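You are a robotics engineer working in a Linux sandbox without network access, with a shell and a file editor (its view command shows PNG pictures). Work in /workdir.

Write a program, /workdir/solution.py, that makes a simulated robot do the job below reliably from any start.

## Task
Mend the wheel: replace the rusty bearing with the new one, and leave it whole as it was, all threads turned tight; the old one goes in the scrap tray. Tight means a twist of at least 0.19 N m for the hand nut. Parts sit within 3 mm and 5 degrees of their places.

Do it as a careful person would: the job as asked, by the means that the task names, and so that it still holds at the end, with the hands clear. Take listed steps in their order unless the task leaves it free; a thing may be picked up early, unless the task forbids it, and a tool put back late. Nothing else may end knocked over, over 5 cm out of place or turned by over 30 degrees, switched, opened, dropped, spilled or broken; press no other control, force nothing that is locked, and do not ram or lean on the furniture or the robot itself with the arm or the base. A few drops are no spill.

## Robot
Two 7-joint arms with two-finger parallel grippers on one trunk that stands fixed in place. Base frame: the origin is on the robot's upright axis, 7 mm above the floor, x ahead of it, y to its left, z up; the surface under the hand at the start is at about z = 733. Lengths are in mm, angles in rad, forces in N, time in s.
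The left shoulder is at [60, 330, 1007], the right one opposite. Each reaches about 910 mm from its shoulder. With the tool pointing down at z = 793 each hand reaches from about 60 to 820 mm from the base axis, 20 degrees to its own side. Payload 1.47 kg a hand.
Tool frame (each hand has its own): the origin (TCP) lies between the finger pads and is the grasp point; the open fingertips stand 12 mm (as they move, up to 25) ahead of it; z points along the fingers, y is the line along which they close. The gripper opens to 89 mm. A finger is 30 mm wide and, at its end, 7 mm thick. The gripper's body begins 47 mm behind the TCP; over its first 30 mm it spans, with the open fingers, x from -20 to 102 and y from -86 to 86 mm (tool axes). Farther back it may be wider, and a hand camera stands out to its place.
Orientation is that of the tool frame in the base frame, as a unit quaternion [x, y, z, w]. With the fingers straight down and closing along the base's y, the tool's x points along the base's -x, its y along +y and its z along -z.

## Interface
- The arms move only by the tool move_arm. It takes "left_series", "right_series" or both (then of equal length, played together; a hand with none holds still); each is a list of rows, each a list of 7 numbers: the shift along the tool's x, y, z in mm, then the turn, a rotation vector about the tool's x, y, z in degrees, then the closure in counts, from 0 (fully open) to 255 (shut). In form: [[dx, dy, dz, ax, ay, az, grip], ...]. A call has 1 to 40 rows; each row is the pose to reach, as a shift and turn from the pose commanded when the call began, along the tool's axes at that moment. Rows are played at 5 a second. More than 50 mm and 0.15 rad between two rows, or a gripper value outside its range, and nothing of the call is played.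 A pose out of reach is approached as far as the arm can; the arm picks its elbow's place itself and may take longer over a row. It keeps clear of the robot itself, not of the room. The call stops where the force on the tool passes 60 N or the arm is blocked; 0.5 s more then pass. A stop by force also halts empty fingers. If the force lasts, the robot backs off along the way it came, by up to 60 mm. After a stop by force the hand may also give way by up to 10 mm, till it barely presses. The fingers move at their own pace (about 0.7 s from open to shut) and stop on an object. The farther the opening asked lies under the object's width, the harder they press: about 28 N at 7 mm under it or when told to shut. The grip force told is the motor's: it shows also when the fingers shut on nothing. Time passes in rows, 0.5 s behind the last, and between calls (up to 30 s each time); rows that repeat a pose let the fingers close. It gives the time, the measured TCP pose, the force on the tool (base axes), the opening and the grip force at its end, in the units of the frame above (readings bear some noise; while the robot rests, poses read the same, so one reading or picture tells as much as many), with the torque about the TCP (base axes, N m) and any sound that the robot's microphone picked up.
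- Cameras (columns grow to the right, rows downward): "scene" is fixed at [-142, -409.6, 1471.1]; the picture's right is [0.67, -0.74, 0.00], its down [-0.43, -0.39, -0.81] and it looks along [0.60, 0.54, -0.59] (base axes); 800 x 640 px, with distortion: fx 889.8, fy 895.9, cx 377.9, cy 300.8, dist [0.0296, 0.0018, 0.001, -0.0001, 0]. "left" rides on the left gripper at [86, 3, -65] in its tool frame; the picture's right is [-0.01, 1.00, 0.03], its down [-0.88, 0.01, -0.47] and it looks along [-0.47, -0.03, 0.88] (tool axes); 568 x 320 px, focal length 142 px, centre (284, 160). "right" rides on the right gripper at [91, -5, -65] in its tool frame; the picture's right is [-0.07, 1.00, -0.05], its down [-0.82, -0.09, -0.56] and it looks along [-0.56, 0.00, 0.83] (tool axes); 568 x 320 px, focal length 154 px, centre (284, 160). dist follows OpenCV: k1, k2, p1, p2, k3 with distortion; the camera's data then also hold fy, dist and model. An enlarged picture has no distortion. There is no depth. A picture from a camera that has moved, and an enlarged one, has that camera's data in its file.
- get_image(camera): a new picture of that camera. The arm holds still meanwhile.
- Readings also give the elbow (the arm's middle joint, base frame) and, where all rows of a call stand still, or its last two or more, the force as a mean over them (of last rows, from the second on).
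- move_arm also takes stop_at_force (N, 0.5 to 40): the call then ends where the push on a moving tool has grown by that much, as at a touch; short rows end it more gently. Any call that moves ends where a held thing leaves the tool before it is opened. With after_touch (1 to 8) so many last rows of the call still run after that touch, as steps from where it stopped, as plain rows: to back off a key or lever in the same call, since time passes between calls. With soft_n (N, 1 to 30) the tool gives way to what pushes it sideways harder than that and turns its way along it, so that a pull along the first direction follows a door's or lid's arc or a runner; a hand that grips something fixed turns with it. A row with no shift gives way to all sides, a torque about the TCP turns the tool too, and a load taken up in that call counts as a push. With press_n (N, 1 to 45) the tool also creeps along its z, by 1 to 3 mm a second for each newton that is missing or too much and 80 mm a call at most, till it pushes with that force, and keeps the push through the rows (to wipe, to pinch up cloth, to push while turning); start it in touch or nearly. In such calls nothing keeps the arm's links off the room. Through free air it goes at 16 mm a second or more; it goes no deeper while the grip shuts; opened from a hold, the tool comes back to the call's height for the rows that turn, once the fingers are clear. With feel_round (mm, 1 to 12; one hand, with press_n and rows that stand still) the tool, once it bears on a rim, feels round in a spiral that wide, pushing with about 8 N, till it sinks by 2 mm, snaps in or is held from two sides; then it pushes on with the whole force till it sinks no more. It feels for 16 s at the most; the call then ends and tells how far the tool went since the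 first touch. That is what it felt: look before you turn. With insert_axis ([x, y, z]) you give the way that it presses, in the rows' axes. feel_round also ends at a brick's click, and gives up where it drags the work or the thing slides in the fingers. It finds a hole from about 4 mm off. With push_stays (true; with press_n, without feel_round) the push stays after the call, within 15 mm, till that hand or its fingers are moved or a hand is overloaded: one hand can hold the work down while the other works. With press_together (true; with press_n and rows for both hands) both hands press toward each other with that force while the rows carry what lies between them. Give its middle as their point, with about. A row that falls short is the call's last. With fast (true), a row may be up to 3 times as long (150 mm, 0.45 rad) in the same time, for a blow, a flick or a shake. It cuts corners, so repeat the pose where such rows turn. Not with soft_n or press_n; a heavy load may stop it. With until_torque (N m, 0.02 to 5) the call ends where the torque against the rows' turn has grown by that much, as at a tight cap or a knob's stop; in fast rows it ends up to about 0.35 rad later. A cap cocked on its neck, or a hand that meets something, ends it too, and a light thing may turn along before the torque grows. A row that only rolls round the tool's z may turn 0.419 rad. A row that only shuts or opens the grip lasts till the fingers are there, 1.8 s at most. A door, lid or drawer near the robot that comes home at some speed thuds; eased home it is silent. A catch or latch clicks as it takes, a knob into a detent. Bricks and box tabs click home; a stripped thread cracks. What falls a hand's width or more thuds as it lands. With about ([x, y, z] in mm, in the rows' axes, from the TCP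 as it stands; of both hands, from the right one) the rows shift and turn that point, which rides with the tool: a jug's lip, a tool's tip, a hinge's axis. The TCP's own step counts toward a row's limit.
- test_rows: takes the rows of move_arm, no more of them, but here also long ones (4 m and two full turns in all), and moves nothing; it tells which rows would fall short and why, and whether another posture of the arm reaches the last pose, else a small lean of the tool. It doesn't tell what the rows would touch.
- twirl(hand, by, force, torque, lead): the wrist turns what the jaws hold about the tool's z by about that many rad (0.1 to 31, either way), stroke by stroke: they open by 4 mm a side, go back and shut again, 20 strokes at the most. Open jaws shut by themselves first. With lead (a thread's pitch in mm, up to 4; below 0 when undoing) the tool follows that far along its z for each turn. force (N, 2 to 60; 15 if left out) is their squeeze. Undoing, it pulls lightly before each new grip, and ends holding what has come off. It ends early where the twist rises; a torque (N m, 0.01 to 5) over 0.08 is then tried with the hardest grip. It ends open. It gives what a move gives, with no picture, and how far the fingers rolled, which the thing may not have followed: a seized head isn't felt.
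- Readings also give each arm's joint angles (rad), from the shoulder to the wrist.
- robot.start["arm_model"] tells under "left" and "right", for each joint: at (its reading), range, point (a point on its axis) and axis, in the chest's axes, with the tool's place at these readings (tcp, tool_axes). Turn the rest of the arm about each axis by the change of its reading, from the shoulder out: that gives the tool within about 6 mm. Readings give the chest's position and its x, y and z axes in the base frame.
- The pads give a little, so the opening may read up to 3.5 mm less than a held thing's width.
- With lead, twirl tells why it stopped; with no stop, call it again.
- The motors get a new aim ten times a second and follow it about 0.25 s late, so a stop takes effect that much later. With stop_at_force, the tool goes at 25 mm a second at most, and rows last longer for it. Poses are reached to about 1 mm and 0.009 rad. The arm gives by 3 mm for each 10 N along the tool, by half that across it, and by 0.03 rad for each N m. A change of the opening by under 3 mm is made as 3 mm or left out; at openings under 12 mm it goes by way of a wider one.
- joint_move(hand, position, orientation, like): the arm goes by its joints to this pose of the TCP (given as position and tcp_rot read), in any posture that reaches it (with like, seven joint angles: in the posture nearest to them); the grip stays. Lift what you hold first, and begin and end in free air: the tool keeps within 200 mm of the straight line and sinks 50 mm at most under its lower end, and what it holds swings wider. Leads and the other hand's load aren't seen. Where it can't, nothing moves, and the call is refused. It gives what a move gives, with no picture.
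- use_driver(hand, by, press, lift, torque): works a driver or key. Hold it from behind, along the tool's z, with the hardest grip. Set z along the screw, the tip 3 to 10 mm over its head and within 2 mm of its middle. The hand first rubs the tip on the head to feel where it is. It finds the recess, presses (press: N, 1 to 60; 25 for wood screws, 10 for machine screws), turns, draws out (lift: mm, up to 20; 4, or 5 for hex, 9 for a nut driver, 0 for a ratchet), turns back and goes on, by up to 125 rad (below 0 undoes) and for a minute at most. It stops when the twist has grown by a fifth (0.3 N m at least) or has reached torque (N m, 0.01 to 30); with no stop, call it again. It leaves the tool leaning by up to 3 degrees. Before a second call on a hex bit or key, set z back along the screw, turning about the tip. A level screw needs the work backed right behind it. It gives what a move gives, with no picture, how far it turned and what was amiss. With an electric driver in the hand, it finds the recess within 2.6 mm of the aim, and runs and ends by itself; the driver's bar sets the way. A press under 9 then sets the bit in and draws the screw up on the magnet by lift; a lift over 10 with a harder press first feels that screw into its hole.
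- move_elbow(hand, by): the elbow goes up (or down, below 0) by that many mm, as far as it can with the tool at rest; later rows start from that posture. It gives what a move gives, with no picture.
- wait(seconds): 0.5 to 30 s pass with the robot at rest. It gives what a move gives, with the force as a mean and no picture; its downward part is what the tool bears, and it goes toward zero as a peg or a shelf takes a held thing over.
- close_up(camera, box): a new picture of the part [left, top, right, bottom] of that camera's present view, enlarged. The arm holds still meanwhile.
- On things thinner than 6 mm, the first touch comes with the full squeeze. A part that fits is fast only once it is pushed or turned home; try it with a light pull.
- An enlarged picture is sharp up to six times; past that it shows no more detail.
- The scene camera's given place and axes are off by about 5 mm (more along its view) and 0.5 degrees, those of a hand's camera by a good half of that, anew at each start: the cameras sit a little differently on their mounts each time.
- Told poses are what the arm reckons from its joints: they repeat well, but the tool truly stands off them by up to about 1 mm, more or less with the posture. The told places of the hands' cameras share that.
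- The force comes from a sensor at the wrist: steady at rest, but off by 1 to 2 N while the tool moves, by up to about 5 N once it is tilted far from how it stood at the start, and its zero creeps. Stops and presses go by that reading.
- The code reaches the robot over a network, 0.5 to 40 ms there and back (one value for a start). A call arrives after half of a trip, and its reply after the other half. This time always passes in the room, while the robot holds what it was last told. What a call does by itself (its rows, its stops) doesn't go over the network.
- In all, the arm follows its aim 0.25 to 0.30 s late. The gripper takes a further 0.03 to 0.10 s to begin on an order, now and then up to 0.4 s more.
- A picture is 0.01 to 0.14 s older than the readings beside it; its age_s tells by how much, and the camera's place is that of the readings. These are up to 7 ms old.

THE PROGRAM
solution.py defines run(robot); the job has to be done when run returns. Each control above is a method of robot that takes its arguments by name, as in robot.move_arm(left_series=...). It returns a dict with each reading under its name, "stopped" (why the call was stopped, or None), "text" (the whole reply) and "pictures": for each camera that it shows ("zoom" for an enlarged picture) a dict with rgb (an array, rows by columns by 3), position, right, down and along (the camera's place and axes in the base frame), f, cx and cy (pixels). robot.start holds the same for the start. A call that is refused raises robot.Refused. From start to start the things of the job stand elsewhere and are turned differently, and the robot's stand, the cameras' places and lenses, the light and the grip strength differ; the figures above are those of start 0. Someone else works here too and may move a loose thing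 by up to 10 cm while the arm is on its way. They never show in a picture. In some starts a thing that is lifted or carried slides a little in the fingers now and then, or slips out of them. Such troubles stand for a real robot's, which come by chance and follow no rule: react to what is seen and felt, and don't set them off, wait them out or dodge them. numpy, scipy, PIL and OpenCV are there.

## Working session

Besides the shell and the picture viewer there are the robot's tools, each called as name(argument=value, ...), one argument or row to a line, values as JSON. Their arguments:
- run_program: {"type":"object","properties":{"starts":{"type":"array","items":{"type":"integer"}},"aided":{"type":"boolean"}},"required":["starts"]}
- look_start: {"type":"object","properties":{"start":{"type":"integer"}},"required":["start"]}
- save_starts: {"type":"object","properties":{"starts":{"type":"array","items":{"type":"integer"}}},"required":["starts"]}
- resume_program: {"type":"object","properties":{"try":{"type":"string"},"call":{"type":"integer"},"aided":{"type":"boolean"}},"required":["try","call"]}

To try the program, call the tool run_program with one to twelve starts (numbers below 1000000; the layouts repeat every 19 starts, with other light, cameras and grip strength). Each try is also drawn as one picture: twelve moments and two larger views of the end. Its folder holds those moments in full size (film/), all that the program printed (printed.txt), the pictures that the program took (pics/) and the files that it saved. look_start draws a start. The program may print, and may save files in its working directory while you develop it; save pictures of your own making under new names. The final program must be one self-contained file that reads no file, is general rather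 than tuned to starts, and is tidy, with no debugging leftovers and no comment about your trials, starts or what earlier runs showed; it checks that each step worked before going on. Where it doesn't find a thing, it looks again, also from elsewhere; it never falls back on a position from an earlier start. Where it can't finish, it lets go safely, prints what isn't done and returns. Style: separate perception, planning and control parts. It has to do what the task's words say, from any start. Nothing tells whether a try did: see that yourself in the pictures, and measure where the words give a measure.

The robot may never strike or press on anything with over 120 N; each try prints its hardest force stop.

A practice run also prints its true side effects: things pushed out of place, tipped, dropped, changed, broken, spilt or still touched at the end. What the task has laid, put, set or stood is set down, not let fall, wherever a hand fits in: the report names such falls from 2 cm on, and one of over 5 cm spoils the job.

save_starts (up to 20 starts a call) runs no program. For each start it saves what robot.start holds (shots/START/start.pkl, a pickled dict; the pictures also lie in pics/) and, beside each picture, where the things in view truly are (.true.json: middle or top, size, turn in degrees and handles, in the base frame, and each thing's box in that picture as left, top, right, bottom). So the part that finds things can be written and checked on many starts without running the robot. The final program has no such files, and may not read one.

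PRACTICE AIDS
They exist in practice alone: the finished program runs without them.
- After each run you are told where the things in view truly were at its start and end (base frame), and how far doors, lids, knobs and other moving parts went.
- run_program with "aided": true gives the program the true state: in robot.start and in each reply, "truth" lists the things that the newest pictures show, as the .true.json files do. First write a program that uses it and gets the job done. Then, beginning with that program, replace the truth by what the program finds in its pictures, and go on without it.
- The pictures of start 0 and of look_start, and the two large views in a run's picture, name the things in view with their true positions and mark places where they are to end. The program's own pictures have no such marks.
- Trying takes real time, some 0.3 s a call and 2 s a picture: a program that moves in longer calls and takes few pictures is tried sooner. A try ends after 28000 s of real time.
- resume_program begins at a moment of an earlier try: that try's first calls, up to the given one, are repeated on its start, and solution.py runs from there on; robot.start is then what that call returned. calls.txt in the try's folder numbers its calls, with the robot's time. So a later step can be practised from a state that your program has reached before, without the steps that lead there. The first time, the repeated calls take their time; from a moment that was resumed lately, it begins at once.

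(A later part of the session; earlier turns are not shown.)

View /workdir/pics/m4.png

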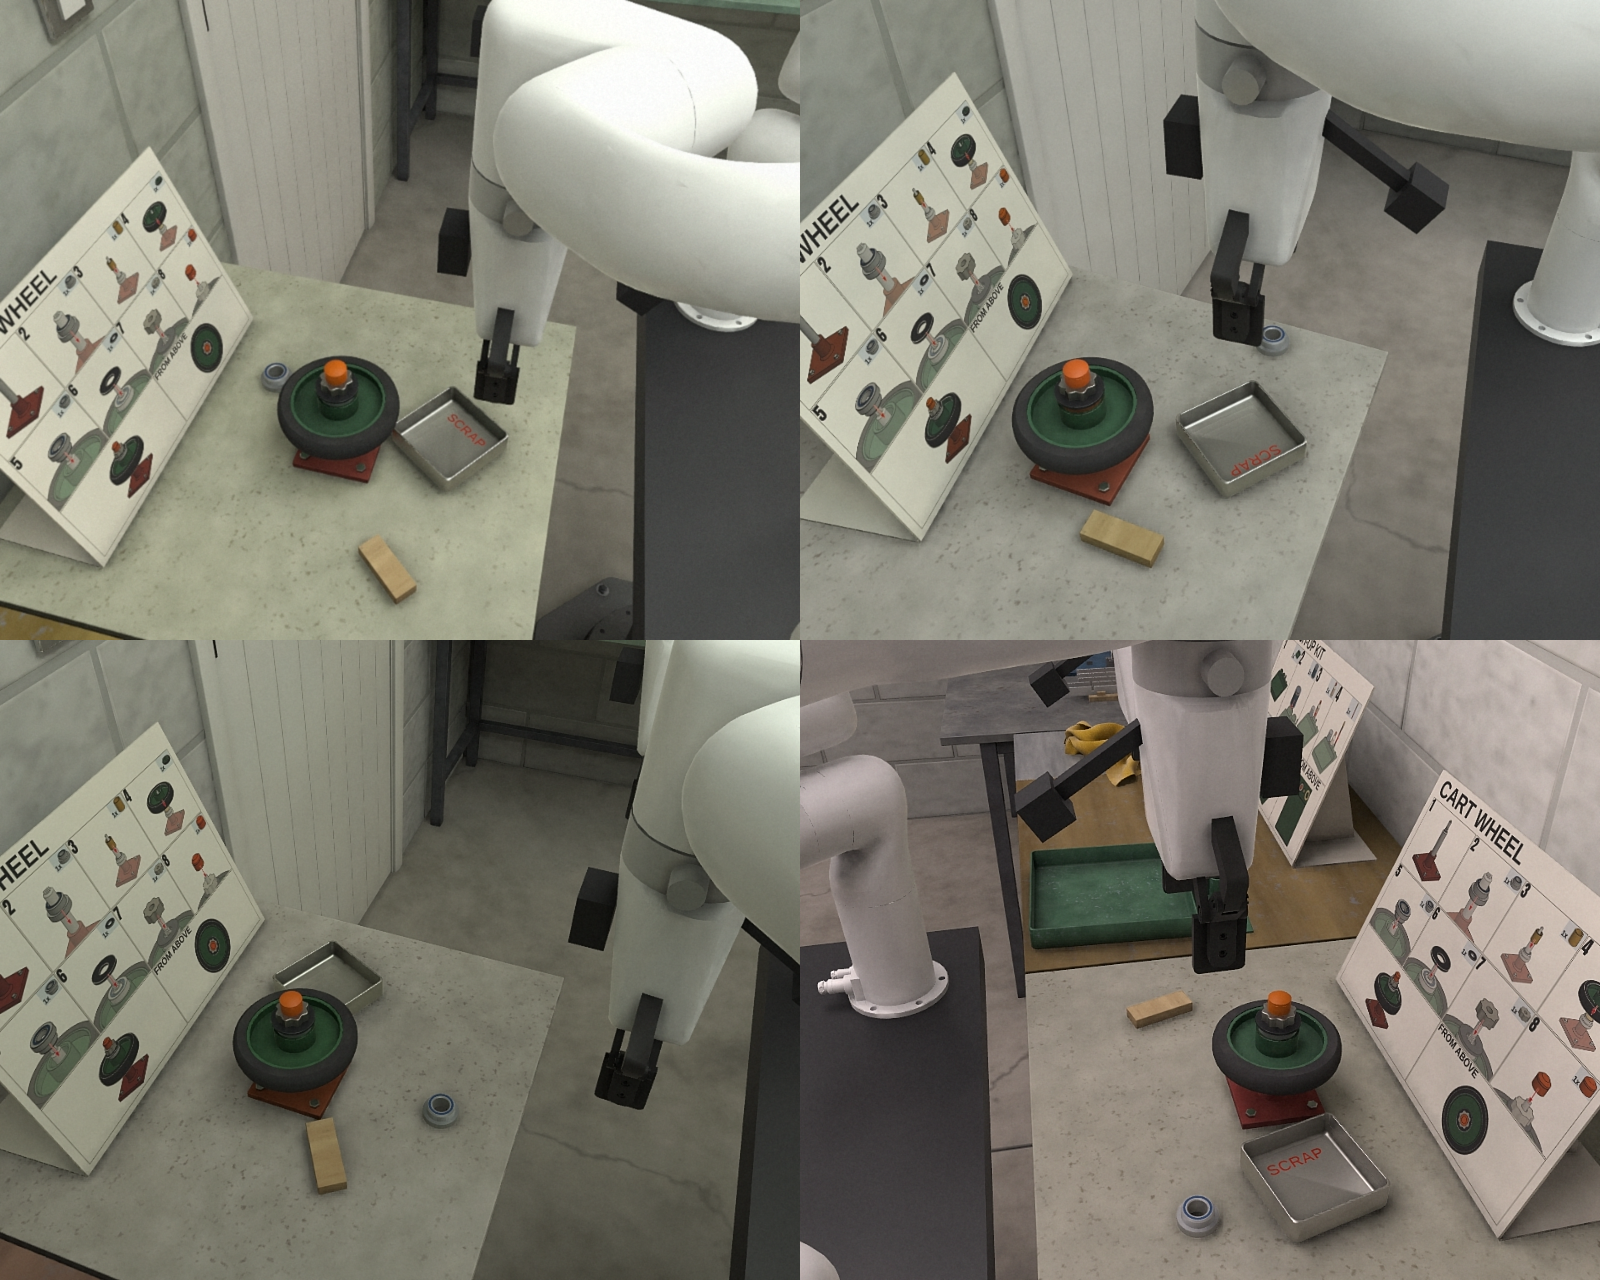

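View /workdir/pics/m8.png

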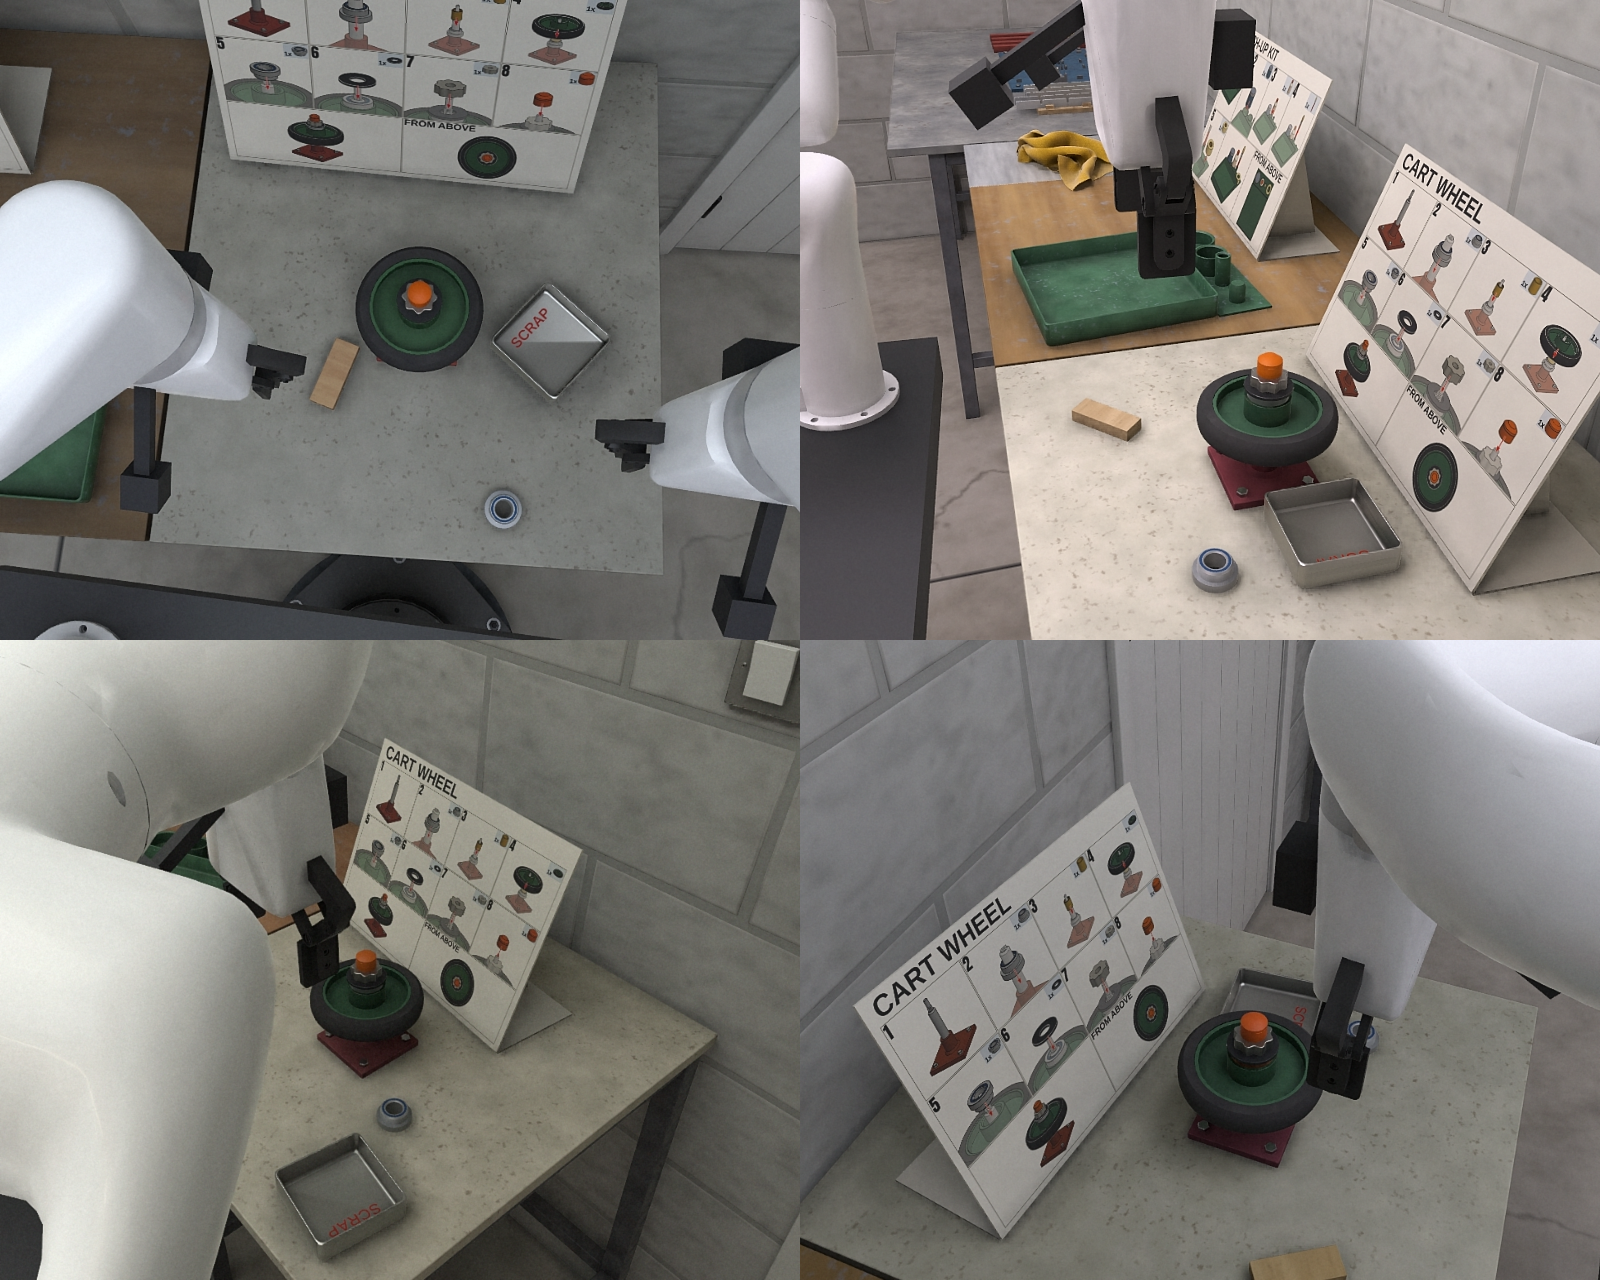

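View /workdir/pics/m12.png

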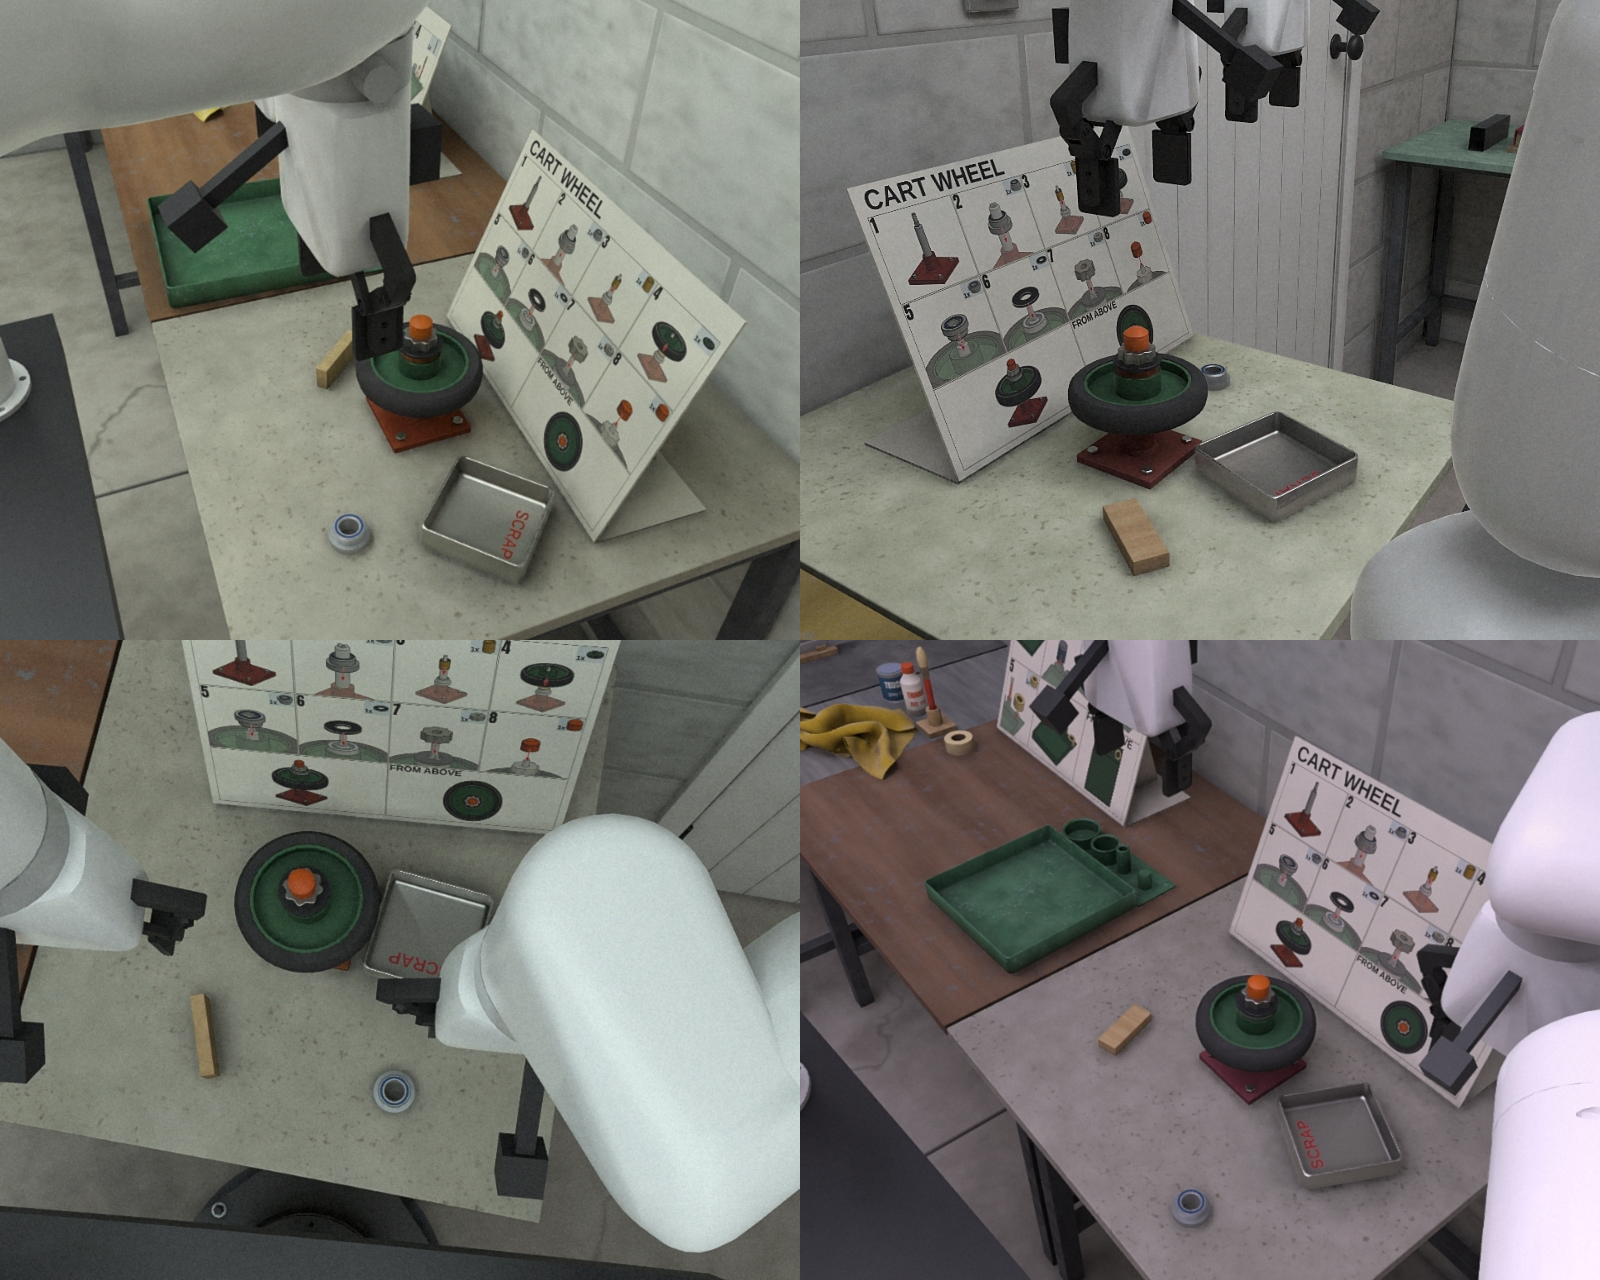

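View /workdir/pics/m16.png

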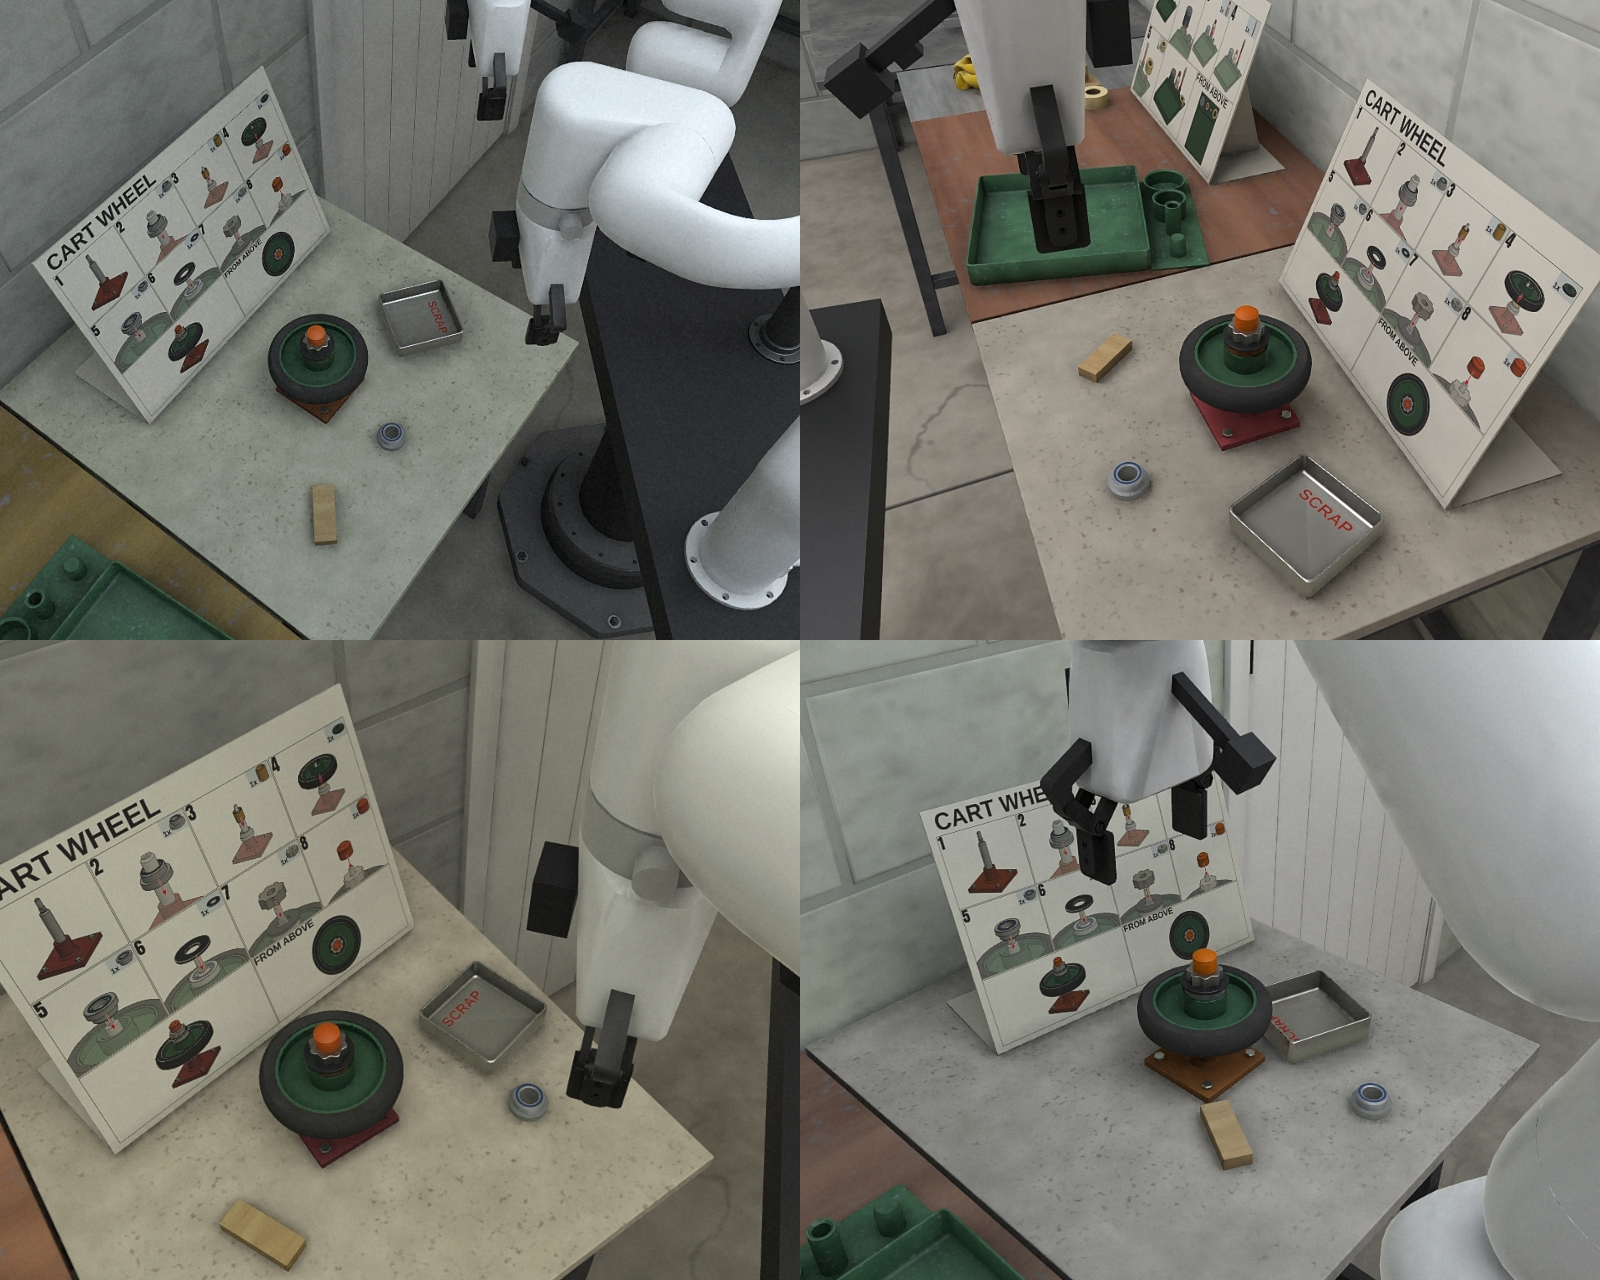

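```bash
mkdir -p /workdir/dev && cd /workdir && cat > dev/base.py <<'E'
import numpy as np, cv2, pickle, time
from scipy.spatial.transform import Rotation as Rot
np.set_printoptions(precision=2, suppress=True, linewidth=170)
DOWN = np.array([[-1,0,0],[0,1,0],[0,0,-1.]])
def down(yaw): return Rot.from_euler('z', yaw, degrees=True).as_matrix() @ DOWN
def counts(mm): return float(np.clip(255*(1-mm/89.), 0, 255))
class Arm:
    def __init__(s, R, name):
        s.R=R; s.n=name; s.g=0 if R.last[name+'_opening']>85 else (counts(R.last[name+'_opening']) if R.last[name+'_finger_force']<5 else 255)
    @property
    def p(s): return np.array(s.R.last[s.n+'_position'],float)
    @property
    def M(s): return Rot.from_quat(s.R.last[s.n+'_tcp_rot']).as_matrix()
    @property
    def f(s): return np.array(s.R.last[s.n+'_ft_force'],float)
    @property
    def o(s): return s.R.last[s.n+'_opening']
    def show(s, tag=''):
        l=s.R.last
        print(f"[{s.R.n}] {tag} t={l['t']} p={s.p} rv={Rot.from_matrix(s.M@DOWN.T).as_rotvec(degrees=True)} F={s.f} M={l[s.n+'_moment']} o={s.o} ff={l[s.n+'_finger_force']} q={l[s.n+'_joint angles']} stop={l['stopped']}")
    def go(s, p=None, M=None, g=None, step=40, astep=7, hold=0, tag='', **kw):
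        p = s.p if p is None else np.array(p,float); M = s.M if M is None else M
        if g is not None: s.g=g
        d=s.M.T@(p-s.p); rv=Rot.from_matrix(s.M.T@M).as_rotvec(degrees=True)
        n=int(max(1,np.ceil(np.linalg.norm(d)/step),np.ceil(np.linalg.norm(rv)/astep)))
        rows=[[*(d*k/n),*(rv*k/n),s.g] for k in range(1,n+1)]
        rows+= [rows[-1]]*hold
        r=s.R.call('move_arm', **{s.n+'_series':[[float(v) for v in x] for x in rows]}, **kw)
        s.show(tag); return r
    def rel(s, d=(0,0,0), rv=(0,0,0), g=None, n=1, hold=0, tag='', **kw):
        if g is not None: s.g=g
        d=np.array(d,float); rv=np.array(rv,float)
        rows=[[*(d*k/n),*(rv*k/n),s.g] for k in range(1,n+1)]
        rows+= [rows[-1]]*hold
        r=s.R.call('move_arm', **{s.n+'_series':[[float(v) for v in x] for x in rows]}, **kw)
        s.show(tag); return r
    def grip(s,g,n=1,tag='grip'): return s.rel(g=g,n=n,tag=tag)
class Rb:
    def __init__(s, robot):
        s.r=robot; s.last=robot.start; s.n=0; s.left=Arm(s,'left'); s.right=Arm(s,'right')
    def call(s, name, **kw):
        r=getattr(s.r,name)(**kw); s.n+=1
        if 'left_position' in r: s.last=r
        return r
    def pic(s, cam, name=None):
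        r=s.call('get_image',camera=cam); p=r['pictures'][cam]
        if name: save(name,p,r)
        s.truth=r.get('truth')
        return p
    def zoom(s, cam, box, name=None):
        r=s.call('close_up',camera=cam,box=[int(round(b)) for b in box]); p=r['pictures']['zoom']
        if name: save(name,p,r)
        return p
def save(name,p,r=None):
    cv2.imwrite(name+'.png',np.asarray(p['rgb'])[:,:,::-1])
    pickle.dump(({k:p[k] for k in p},{k:v for k,v in (r or {}).items() if k!='pictures'}),open(name+'.pkl','wb'))
def proj(c,P):
    d=np.array(P,float)-c['position']; z=d@c['along']
    return np.array([c['cx']+c['f']*(d@c['right'])/z, c['cy']+c.get('fy',c['f'])*(d@c['down'])/z])
def things(t):
    return t['things'] if isinstance(t,dict) else t
E
cat > dev/e1.py <<'E'
def run(robot):
    R=Rb(robot); print(robot.start.keys()); print(robot.start['truth'])
    T={}
    for x in things(robot.start['truth']):
        if 'centre' in x: T.setdefault(x['name'],[]).append(x)
    cap=np.array(T['axle cap'][0]['centre'])
    sc=robot.start['pictures']['scene']
    u=proj(sc,cap-[0,0,50]); z=R.zoom('scene',[u[0]-80,u[1]-80,u[0]+80,u[1]+80],'z_wheel')
    print({k:v for k,v in z.items() if k!='rgb'},z['rgb'].shape, u)
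    R.zoom('scene',[40,150,400,480],'z_leaflet')
    a=R.left
    t=time.time(); r=a.go(cap+[0,0,60],down(0)); print(time.time()-t); print(r['text']); print(r.keys(), r['pictures'].keys())
    t=time.time(); c=R.pic('left','l1'); print(time.time()-t)
    u=proj(c,cap); z=R.zoom('left',[u[0]-60,u[1]-60,u[0]+60,u[1]+60],'z_l1')
    print({k:v for k,v in z.items() if k!='rgb'},z['rgb'].shape,u)
    z=R.zoom('left',[0,0,568,320],'z_l1full')
    print({k:v for k,v in z.items() if k!='rgb'},z['rgb'].shape,u)
    z=R.zoom('left',[124,0,444,320],'z_l1sq')
    print({k:v for k,v in z.items() if k!='rgb'},z['rgb'].shape,u)
    a.go(cap+[0,0,10],down(0)); c=R.pic('left','l2')
    u=proj(c,cap-[0,0,20]); z=R.zoom('left',[u[0]-70,u[1]-70,u[0]+70,u[1]+70],'z_l2')
    a.go(cap+[0,0,80],down(0))
    for g in [30,60,90,120,150,180,210,240,255,0]:
        a.grip(g); 
        if g in(120,255): R.pic('left','lg%d'%g)
E
cat dev/base.py dev/e1.py > solution.py
```

```text
(no output)
```

run_program(
  starts=[13],
  aided=true,
)

```text
start 13: the program crashed; ended at 0 s after 0 calls; force stops 0; side effects: none; picture: runs/002_start13/film.png
truly, at the start (base frame, mm): 
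truly, at the end (base frame, mm): 
dict_keys(['stopped', 'text', 't', 'left_position', 'left_tcp_rot', 'left_ft_force', 'left_moment', 'left_opening', 'left_finger_force', 'left_joint angles', 'left_elbow', 'right_position', 'right_tcp_rot', 'right_ft_force', 'right_moment', 'right_opening', 'right_finger_force', 'right_joint angles', 'right_elbow', 'chest position', 'chest axes', 'truth', 'pictures', 'arm_model'])
[]
Traceback (most recent call last):
  File "solution.py", line 67, in run
    cap=np.array(T['axle cap'][0]['centre'])
                 ~^^^^^^^^^^^^
KeyError: 'axle cap'
```

run_program(
  starts=[5],
  aided=true,
)

```text
start 5: the program ran to its end; ended at 16 s after 23 calls; force stops 0; side effects: none; picture: runs/003_start5/film.png
truly, at the start (base frame, mm): tyred wheel middle [564.0, 67.0, 819.0], turned -95.0 degrees; bearing middle [413.0, -165.0, 750.0], turned 129.0 degrees; thrust washer middle [564.0, 67.0, 856.0], turned -95.0 degrees; hand nut middle [564.0, 67.0, 865.0], turned -95.0 degrees; axle cap middle [564.0, 67.0, 882.0], turned -95.0 degrees; rusty bearing middle [564.0, 67.0, 844.0], turned -95.0 degrees; scrap tray top [409.0, 1.0, 744.0], turned 48.0 degrees; wood block middle [491.0, 156.0, 748.0], turned -96.0 degrees; scrap tray middle [409.0, 1.0, 754.0], turned 48.0 degrees
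truly, at the end (base frame, mm): tyred wheel middle [564.0, 67.0, 819.0], turned -95.0 degrees; bearing middle [413.0, -165.0, 750.0], turned 129.0 degrees; thrust washer middle [564.0, 67.0, 856.0], turned -95.0 degrees; hand nut middle [564.0, 67.0, 865.0], turned -95.0 degrees; axle cap middle [564.0, 67.0, 882.0], turned -95.0 degrees; rusty bearing middle [564.0, 67.0, 844.0], turned -95.0 degrees; scrap tray top [409.0, 1.0, 744.0], turned 48.0 degrees; wood block middle [491.0, 156.0, 748.0], turned -96.0 degrees; leaflet middle [775.0, 3.0, 888.0], turned -86.0 degrees; scrap tray middle [409.0, 1.0, 754.0], turned 48.0 degrees
83, -0.08,  0.55]), 'along': array([ 0.55,  0.01, -0.83]), 'f': 169.8, 'cx': 284.0, 'cy': 160.0, 'age_s': 0.047} (320, 568, 3) [286.12 168.76]
{'position': array([ 471.7,   63.7, 1007.1]), 'right': array([0.06, 1.  , 0.06]), 'down': array([ 0.83, -0.08,  0.55]), 'along': array([ 0.55,  0.01, -0.83]), 'f': 169.8, 'cx': 284.0, 'cy': 160.0, 'age_s': 0.033} (320, 568, 3) [286.12 168.76]
[8]  t=4.9 p=[563.8  66.8 890.8] rv=[ 0.   -0.11  0.  ] F=[ 0.  -0.1 -0.1] M=[0.01, 0.01, 0.01] o=88.8 ff=0.1 q=[0.731, 0.412, -0.29, 1.742, 0.136, 1.005, -2.751] stop=None
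[11]  t=6.1 p=[564.   67.8 962.7] rv=[-0.11 -0.23  0.  ] F=[-0.1 -0.1 -0.2] M=[0.02, -0.01, 0.0] o=88.8 ff=0.0 q=[0.757, 0.347, -0.33, 1.625, 0.119, 1.185, -2.74] stop=None
[12] grip t=7.0 p=[563.9  67.8 961.8] rv=[-0.11 -0.11  0.  ] F=[ 0.1 -0.1 -0.1] M=[0.03, 0.02, 0.0] o=78.1 ff=0.0 q=[0.757, 0.349, -0.33, 1.627, 0.119, 1.183, -2.74] stop=None
[13] grip t=8.4 p=[563.9  67.8 961.8] rv=[-0.11 -0.11  0.  ] F=[-0.2  0.  -0.2] M=[0.0, -0.03, 0.0] o=68.1 ff=0.0 q=[0.757, 0.349, -0.33, 1.627, 0.119, 1.183, -2.74] stop=None
[14] grip t=9.3 p=[563.9  67.8 961.8] rv=[-0.11 -0.11  0.  ] F=[ 0.   0.  -0.2] M=[0.01, 0.0, 0.0] o=58.1 ff=0.0 q=[0.757, 0.349, -0.33, 1.627, 0.119, 1.183, -2.74] stop=None
[15] grip t=10.3 p=[563.9  67.8 961.8] rv=[-0.11 -0.11  0.  ] F=[-0.1 -0.1 -0.3] M=[0.01, -0.02, 0.0] o=46.6 ff=0.0 q=[0.757, 0.349, -0.33, 1.627, 0.119, 1.183, -2.74] stop=None
[17] grip t=11.3 p=[563.9  67.8 961.8] rv=[-0.11 -0.11  0.  ] F=[ 0.  -0.3 -0.3] M=[0.05, 0.01, 0.0] o=36.6 ff=0.0 q=[0.757, 0.349, -0.33, 1.627, 0.119, 1.183, -2.74] stop=None
[18] grip t=12.2 p=[563.9  67.8 961.8] rv=[-0.11 -0.11  0.  ] F=[ 0.  -0.4 -0.4] M=[0.06, 0.0, 0.0] o=25.9 ff=0.0 q=[0.757, 0.349, -0.33, 1.627, 0.119, 1.183, -2.74] stop=None
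[19] grip t=13.2 p=[563.9  67.8 961.8] rv=[-0.11 -0.11  0.  ] F=[-0.3  0.  -0.3] M=[0.0, -0.05, 0.0] o=15.9 ff=0.1 q=[0.757, 0.349, -0.33, 1.627, 0.119, 1.183, -2.74] stop=None
[20] grip t=14.1 p=[563.9  67.8 961.8] rv=[-0.11 -0.11  0.  ] F=[ 0.  -0.2 -0.2] M=[0.04, 0.0, 0.0] o=5.9 ff=0.0 q=[0.757, 0.349, -0.33, 1.627, 0.119, 1.183, -2.74] stop=None
[21] grip t=15.1 p=[563.9  67.8 961.8] rv=[-0.11 -0.11  0.  ] F=[-0.1 -0.1  0. ] M=[0.01, -0.02, 0.01] o=0.0 ff=21.7 q=[0.757, 0.349, -0.33, 1.627, 0.119, 1.183, -2.74] stop=None
[23] grip t=16.5 p=[563.9  67.8 961.8] rv=[-0.11 -0.11  0.  ] F=[-0.1  0.  -0.2] M=[-0.01, -0.01, 0.0] o=88.8 ff=0.1 q=[0.757, 0.349, -0.33, 1.627, 0.119, 1.183, -2.74] stop=None
```

```bash
cd /workdir/runs/003_start5 && ls . pics film && cut -c1-420 printed.txt | sed -n 3,34p; cat calls.txt | head -5
```

```text
.:
calls.txt
film
film.png
l1.pkl
l1.png
l2.pkl
l2.png
lg120.pkl
lg120.png
lg255.pkl
lg255.png
pics
printed.txt
solution.py
z_l1.pkl
z_l1.png
z_l1full.pkl
z_l1full.png
z_l1sq.pkl
z_l1sq.png
z_l2.pkl
z_l2.png
z_leaflet.pkl
z_leaflet.png
z_wheel.pkl
z_wheel.png

film:
00_0s.png
01_0s.png
02_6s.png
03_6s.png
04_6s.png
05_11s.png
06_11s.png
07_16s.png
08_16s.png
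09_16s.png
10_16s.png
11_16s.png

pics:
000_left.json
000_left.png
000_right.json
000_right.png
000_scene.json
000_scene.png
001_zoom.json
001_zoom.png
002_zoom.json
002_zoom.png
004_left.json
004_left.png
005_zoom.json
005_zoom.png
006_zoom.json
006_zoom.png
007_zoom.json
007_zoom.png
009_left.json
009_left.png
010_zoom.json
010_zoom.png
017_left.json
017_left.png
024_left.json
024_left.png
{'position': array([ 267.4,  560.4, 1492.3]), 'right': array([-0.96, -0.3 ,  0.  ]), 'down': array([-0.2 ,  0.65, -0.73]), 'along': array([ 0.22, -0.7 , -0.68]), 'f': 3267.4, 'cx': 920.5, 'cy': -69.6, 'age_s': 0.036} (640, 800, 3) [283.24 412.14]
[3]  t=3.1 p=[564.2  66.6 943.6] rv=[0.11 0.11 0.  ] F=[-0.2  0.1  0. ] M=[-0.02, -0.02, 0.0] o=88.8 ff=0.1 q=[0.747, 0.365, -0.312, 1.655, 0.12, 1.143, -2.74] stop=None
1.1955957412719727
t: 3.1
left_position: [564.2, 66.6, 943.6]
left_tcp_rot: [0.0, 1.0, 0.001, -0.001]
left_ft_force: [-0.2, 0.1, 0.0]
left_moment: [-0.02, -0.02, 0.0]
left_opening: 88.8
left_finger_force: 0.1
left_joint angles: [0.747, 0.365, -0.312, 1.655, 0.12, 1.143, -2.74]
left_elbow: [182.1, 238.9, 1263.0]
right_position: [381.8, -89.6, 1151.8]
right_tcp_rot: [0.001, 1.0, 0.0, 0.001]
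right_ft_force: [0.0, 0.0, -0.1]
right_moment: [-0.01, -0.01, 0.0]
right_opening: 88.8
right_finger_force: 0.2
right_joint angles: [0.784, -0.222, -0.119, 1.742, -0.026, 1.62, -2.473]
right_elbow: [54.8, -343.9, 1304.3]
left joints allow a turn about the tool's z of: [0.349, -6.283]
chest position: [-0.1, 0.2, 1007.1]
chest axes: [[1.0, 0.0, 0.0], [0.0, 1.0, 0.0], [0.0, 0.0, 1.0]]
dict_keys(['stopped', 'text', 't', 'left_position', 'left_tcp_rot', 'left_ft_force', 'left_moment', 'left_opening', 'left_finger_force', 'left_joint angles', 'left_elbow', 'right_position', 'right_tcp_rot', 'right_ft_force', 'right_moment', 'right_opening', 'right_finger_force', 'right_joint angles', 'right_elbow', "left joints allow a turn about the tool's z of", 'chest position', 'chest axes', 'truth', 'pictures'])
0.3870413303375244
{'position': array([ 471.7,   63.7, 1007.1]), 'right': array([0.06, 1.  , 0.06]), 'down': array([ 0.83, -0.08,  0.55]), 'along': array([ 0.55,  0.01, -0.83]), 'f': 452.7, 'cx': 278.7, 'cy': 136.0, 'age_s': 0.05} (320, 568, 3) [286.12 168.76]
{'position': array([ 471.7,   63.7, 1007.1]), 'right': array([0.06, 1.  , 0.06]), 'down': array([ 0.83, -0.08,  0.55]), 'along': array([ 0.55,  0.01, -0.83]), 'f': 169.8, 'cx': 284.0, 'cy': 160.0, 'age_s': 0.047} (320, 568, 3) [286.12 168.76]
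{'position': array([ 471.7,   63.7, 1007.1]), 'right': array([0.06, 1.  , 0.06]), 'down': array([ 0.83, -0.08,  0.55]), 'along': array([ 0.55,  0.01, -0.83]), 'f': 169.8, 'cx': 284.0, 'cy': 160.0, 'age_s': 0.033} (320, 568, 3) [286.12 168.76]
[8]  t=4.9 p=[563.8  66.8 890.8] rv=[ 0.   -0.11  0.  ] F=[ 0.  -0.1 -0.1] M=[0.01, 0.01, 0.01] o=88.8 ff=0.1 q=[0.731, 0.412, -0.29, 1.742, 0.136, 1.005, -2.751] stop=None
[11]  t=6.1 p=[564.   67.8 962.7] rv=[-0.11 -0.23  0.  ] F=[-0.1 -0.1 -0.2] M=[0.02, -0.01, 0.0] o=88.8 ff=0.0 q=[0.757, 0.347, -0.33, 1.625, 0.119, 1.185, -2.74] stop=None
[12] grip t=7.0 p=[563.9  67.8 961.8] rv=[-0.11 -0.11  0.  ] F=[ 0.1 -0.1 -0.1] M=[0.03, 0.02, 0.0] o=78.1 ff=0.0 q=[0.757, 0.349, -0.33, 1.627, 0.119, 1.183, -2.74] stop=None
[13] grip t=8.4 p=[563.9  67.8 961.8] rv=[-0.11 -0.11  0.  ] F=[-0.2  0.  -0.2] M=[0.0, -0.03, 0.0] o=68.1 ff=0.0 q=[0.757, 0.349, -0.33, 1.627, 0.119, 1.183, -2.74] stop=None
1 0.0 s close_up
2 0.1 s close_up
3 3.1 s move_arm
4 3.1 s get_image
5 3.1 s close_up
```

```bash
cd /workdir && cat > dev/mont.py <<'E'
import sys,cv2,numpy as np
# mont.py out cols height files...
out,cols,h=sys.argv[1],int(sys.argv[2]),int(sys.argv[3])
ims=[]
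for f in sys.argv[4:]:
    im=cv2.imread(f); im=cv2.resize(im,(int(im.shape[1]*h/im.shape[0]),h),interpolation=cv2.INTER_AREA if im.shape[0]>h else cv2.INTER_CUBIC)
    cv2.putText(im,f.split('/')[-1][:-4],(3,12),0,0.42,(0,255,255),1); ims.append(im)
rows=[np.hstack(ims[i:i+cols]) for i in range(0,len(ims),cols)]
W=max(r.shape[1] for r in rows)
cv2.imwrite(out,np.vstack([np.pad(r,((0,0),(0,W-r.shape[1]),(0,0))) for r in rows]))
E
cd runs/003_start5; python3 ../../dev/mont.py /workdir/pics/a.png 2 640 z_wheel.png z_leaflet.png; python3 ../../dev/mont.py /workdir/pics/b.png 2 320 l1.png z_l1.png l2.png z_l2.png lg120.png lg255.png
```

```text
(no output)
```

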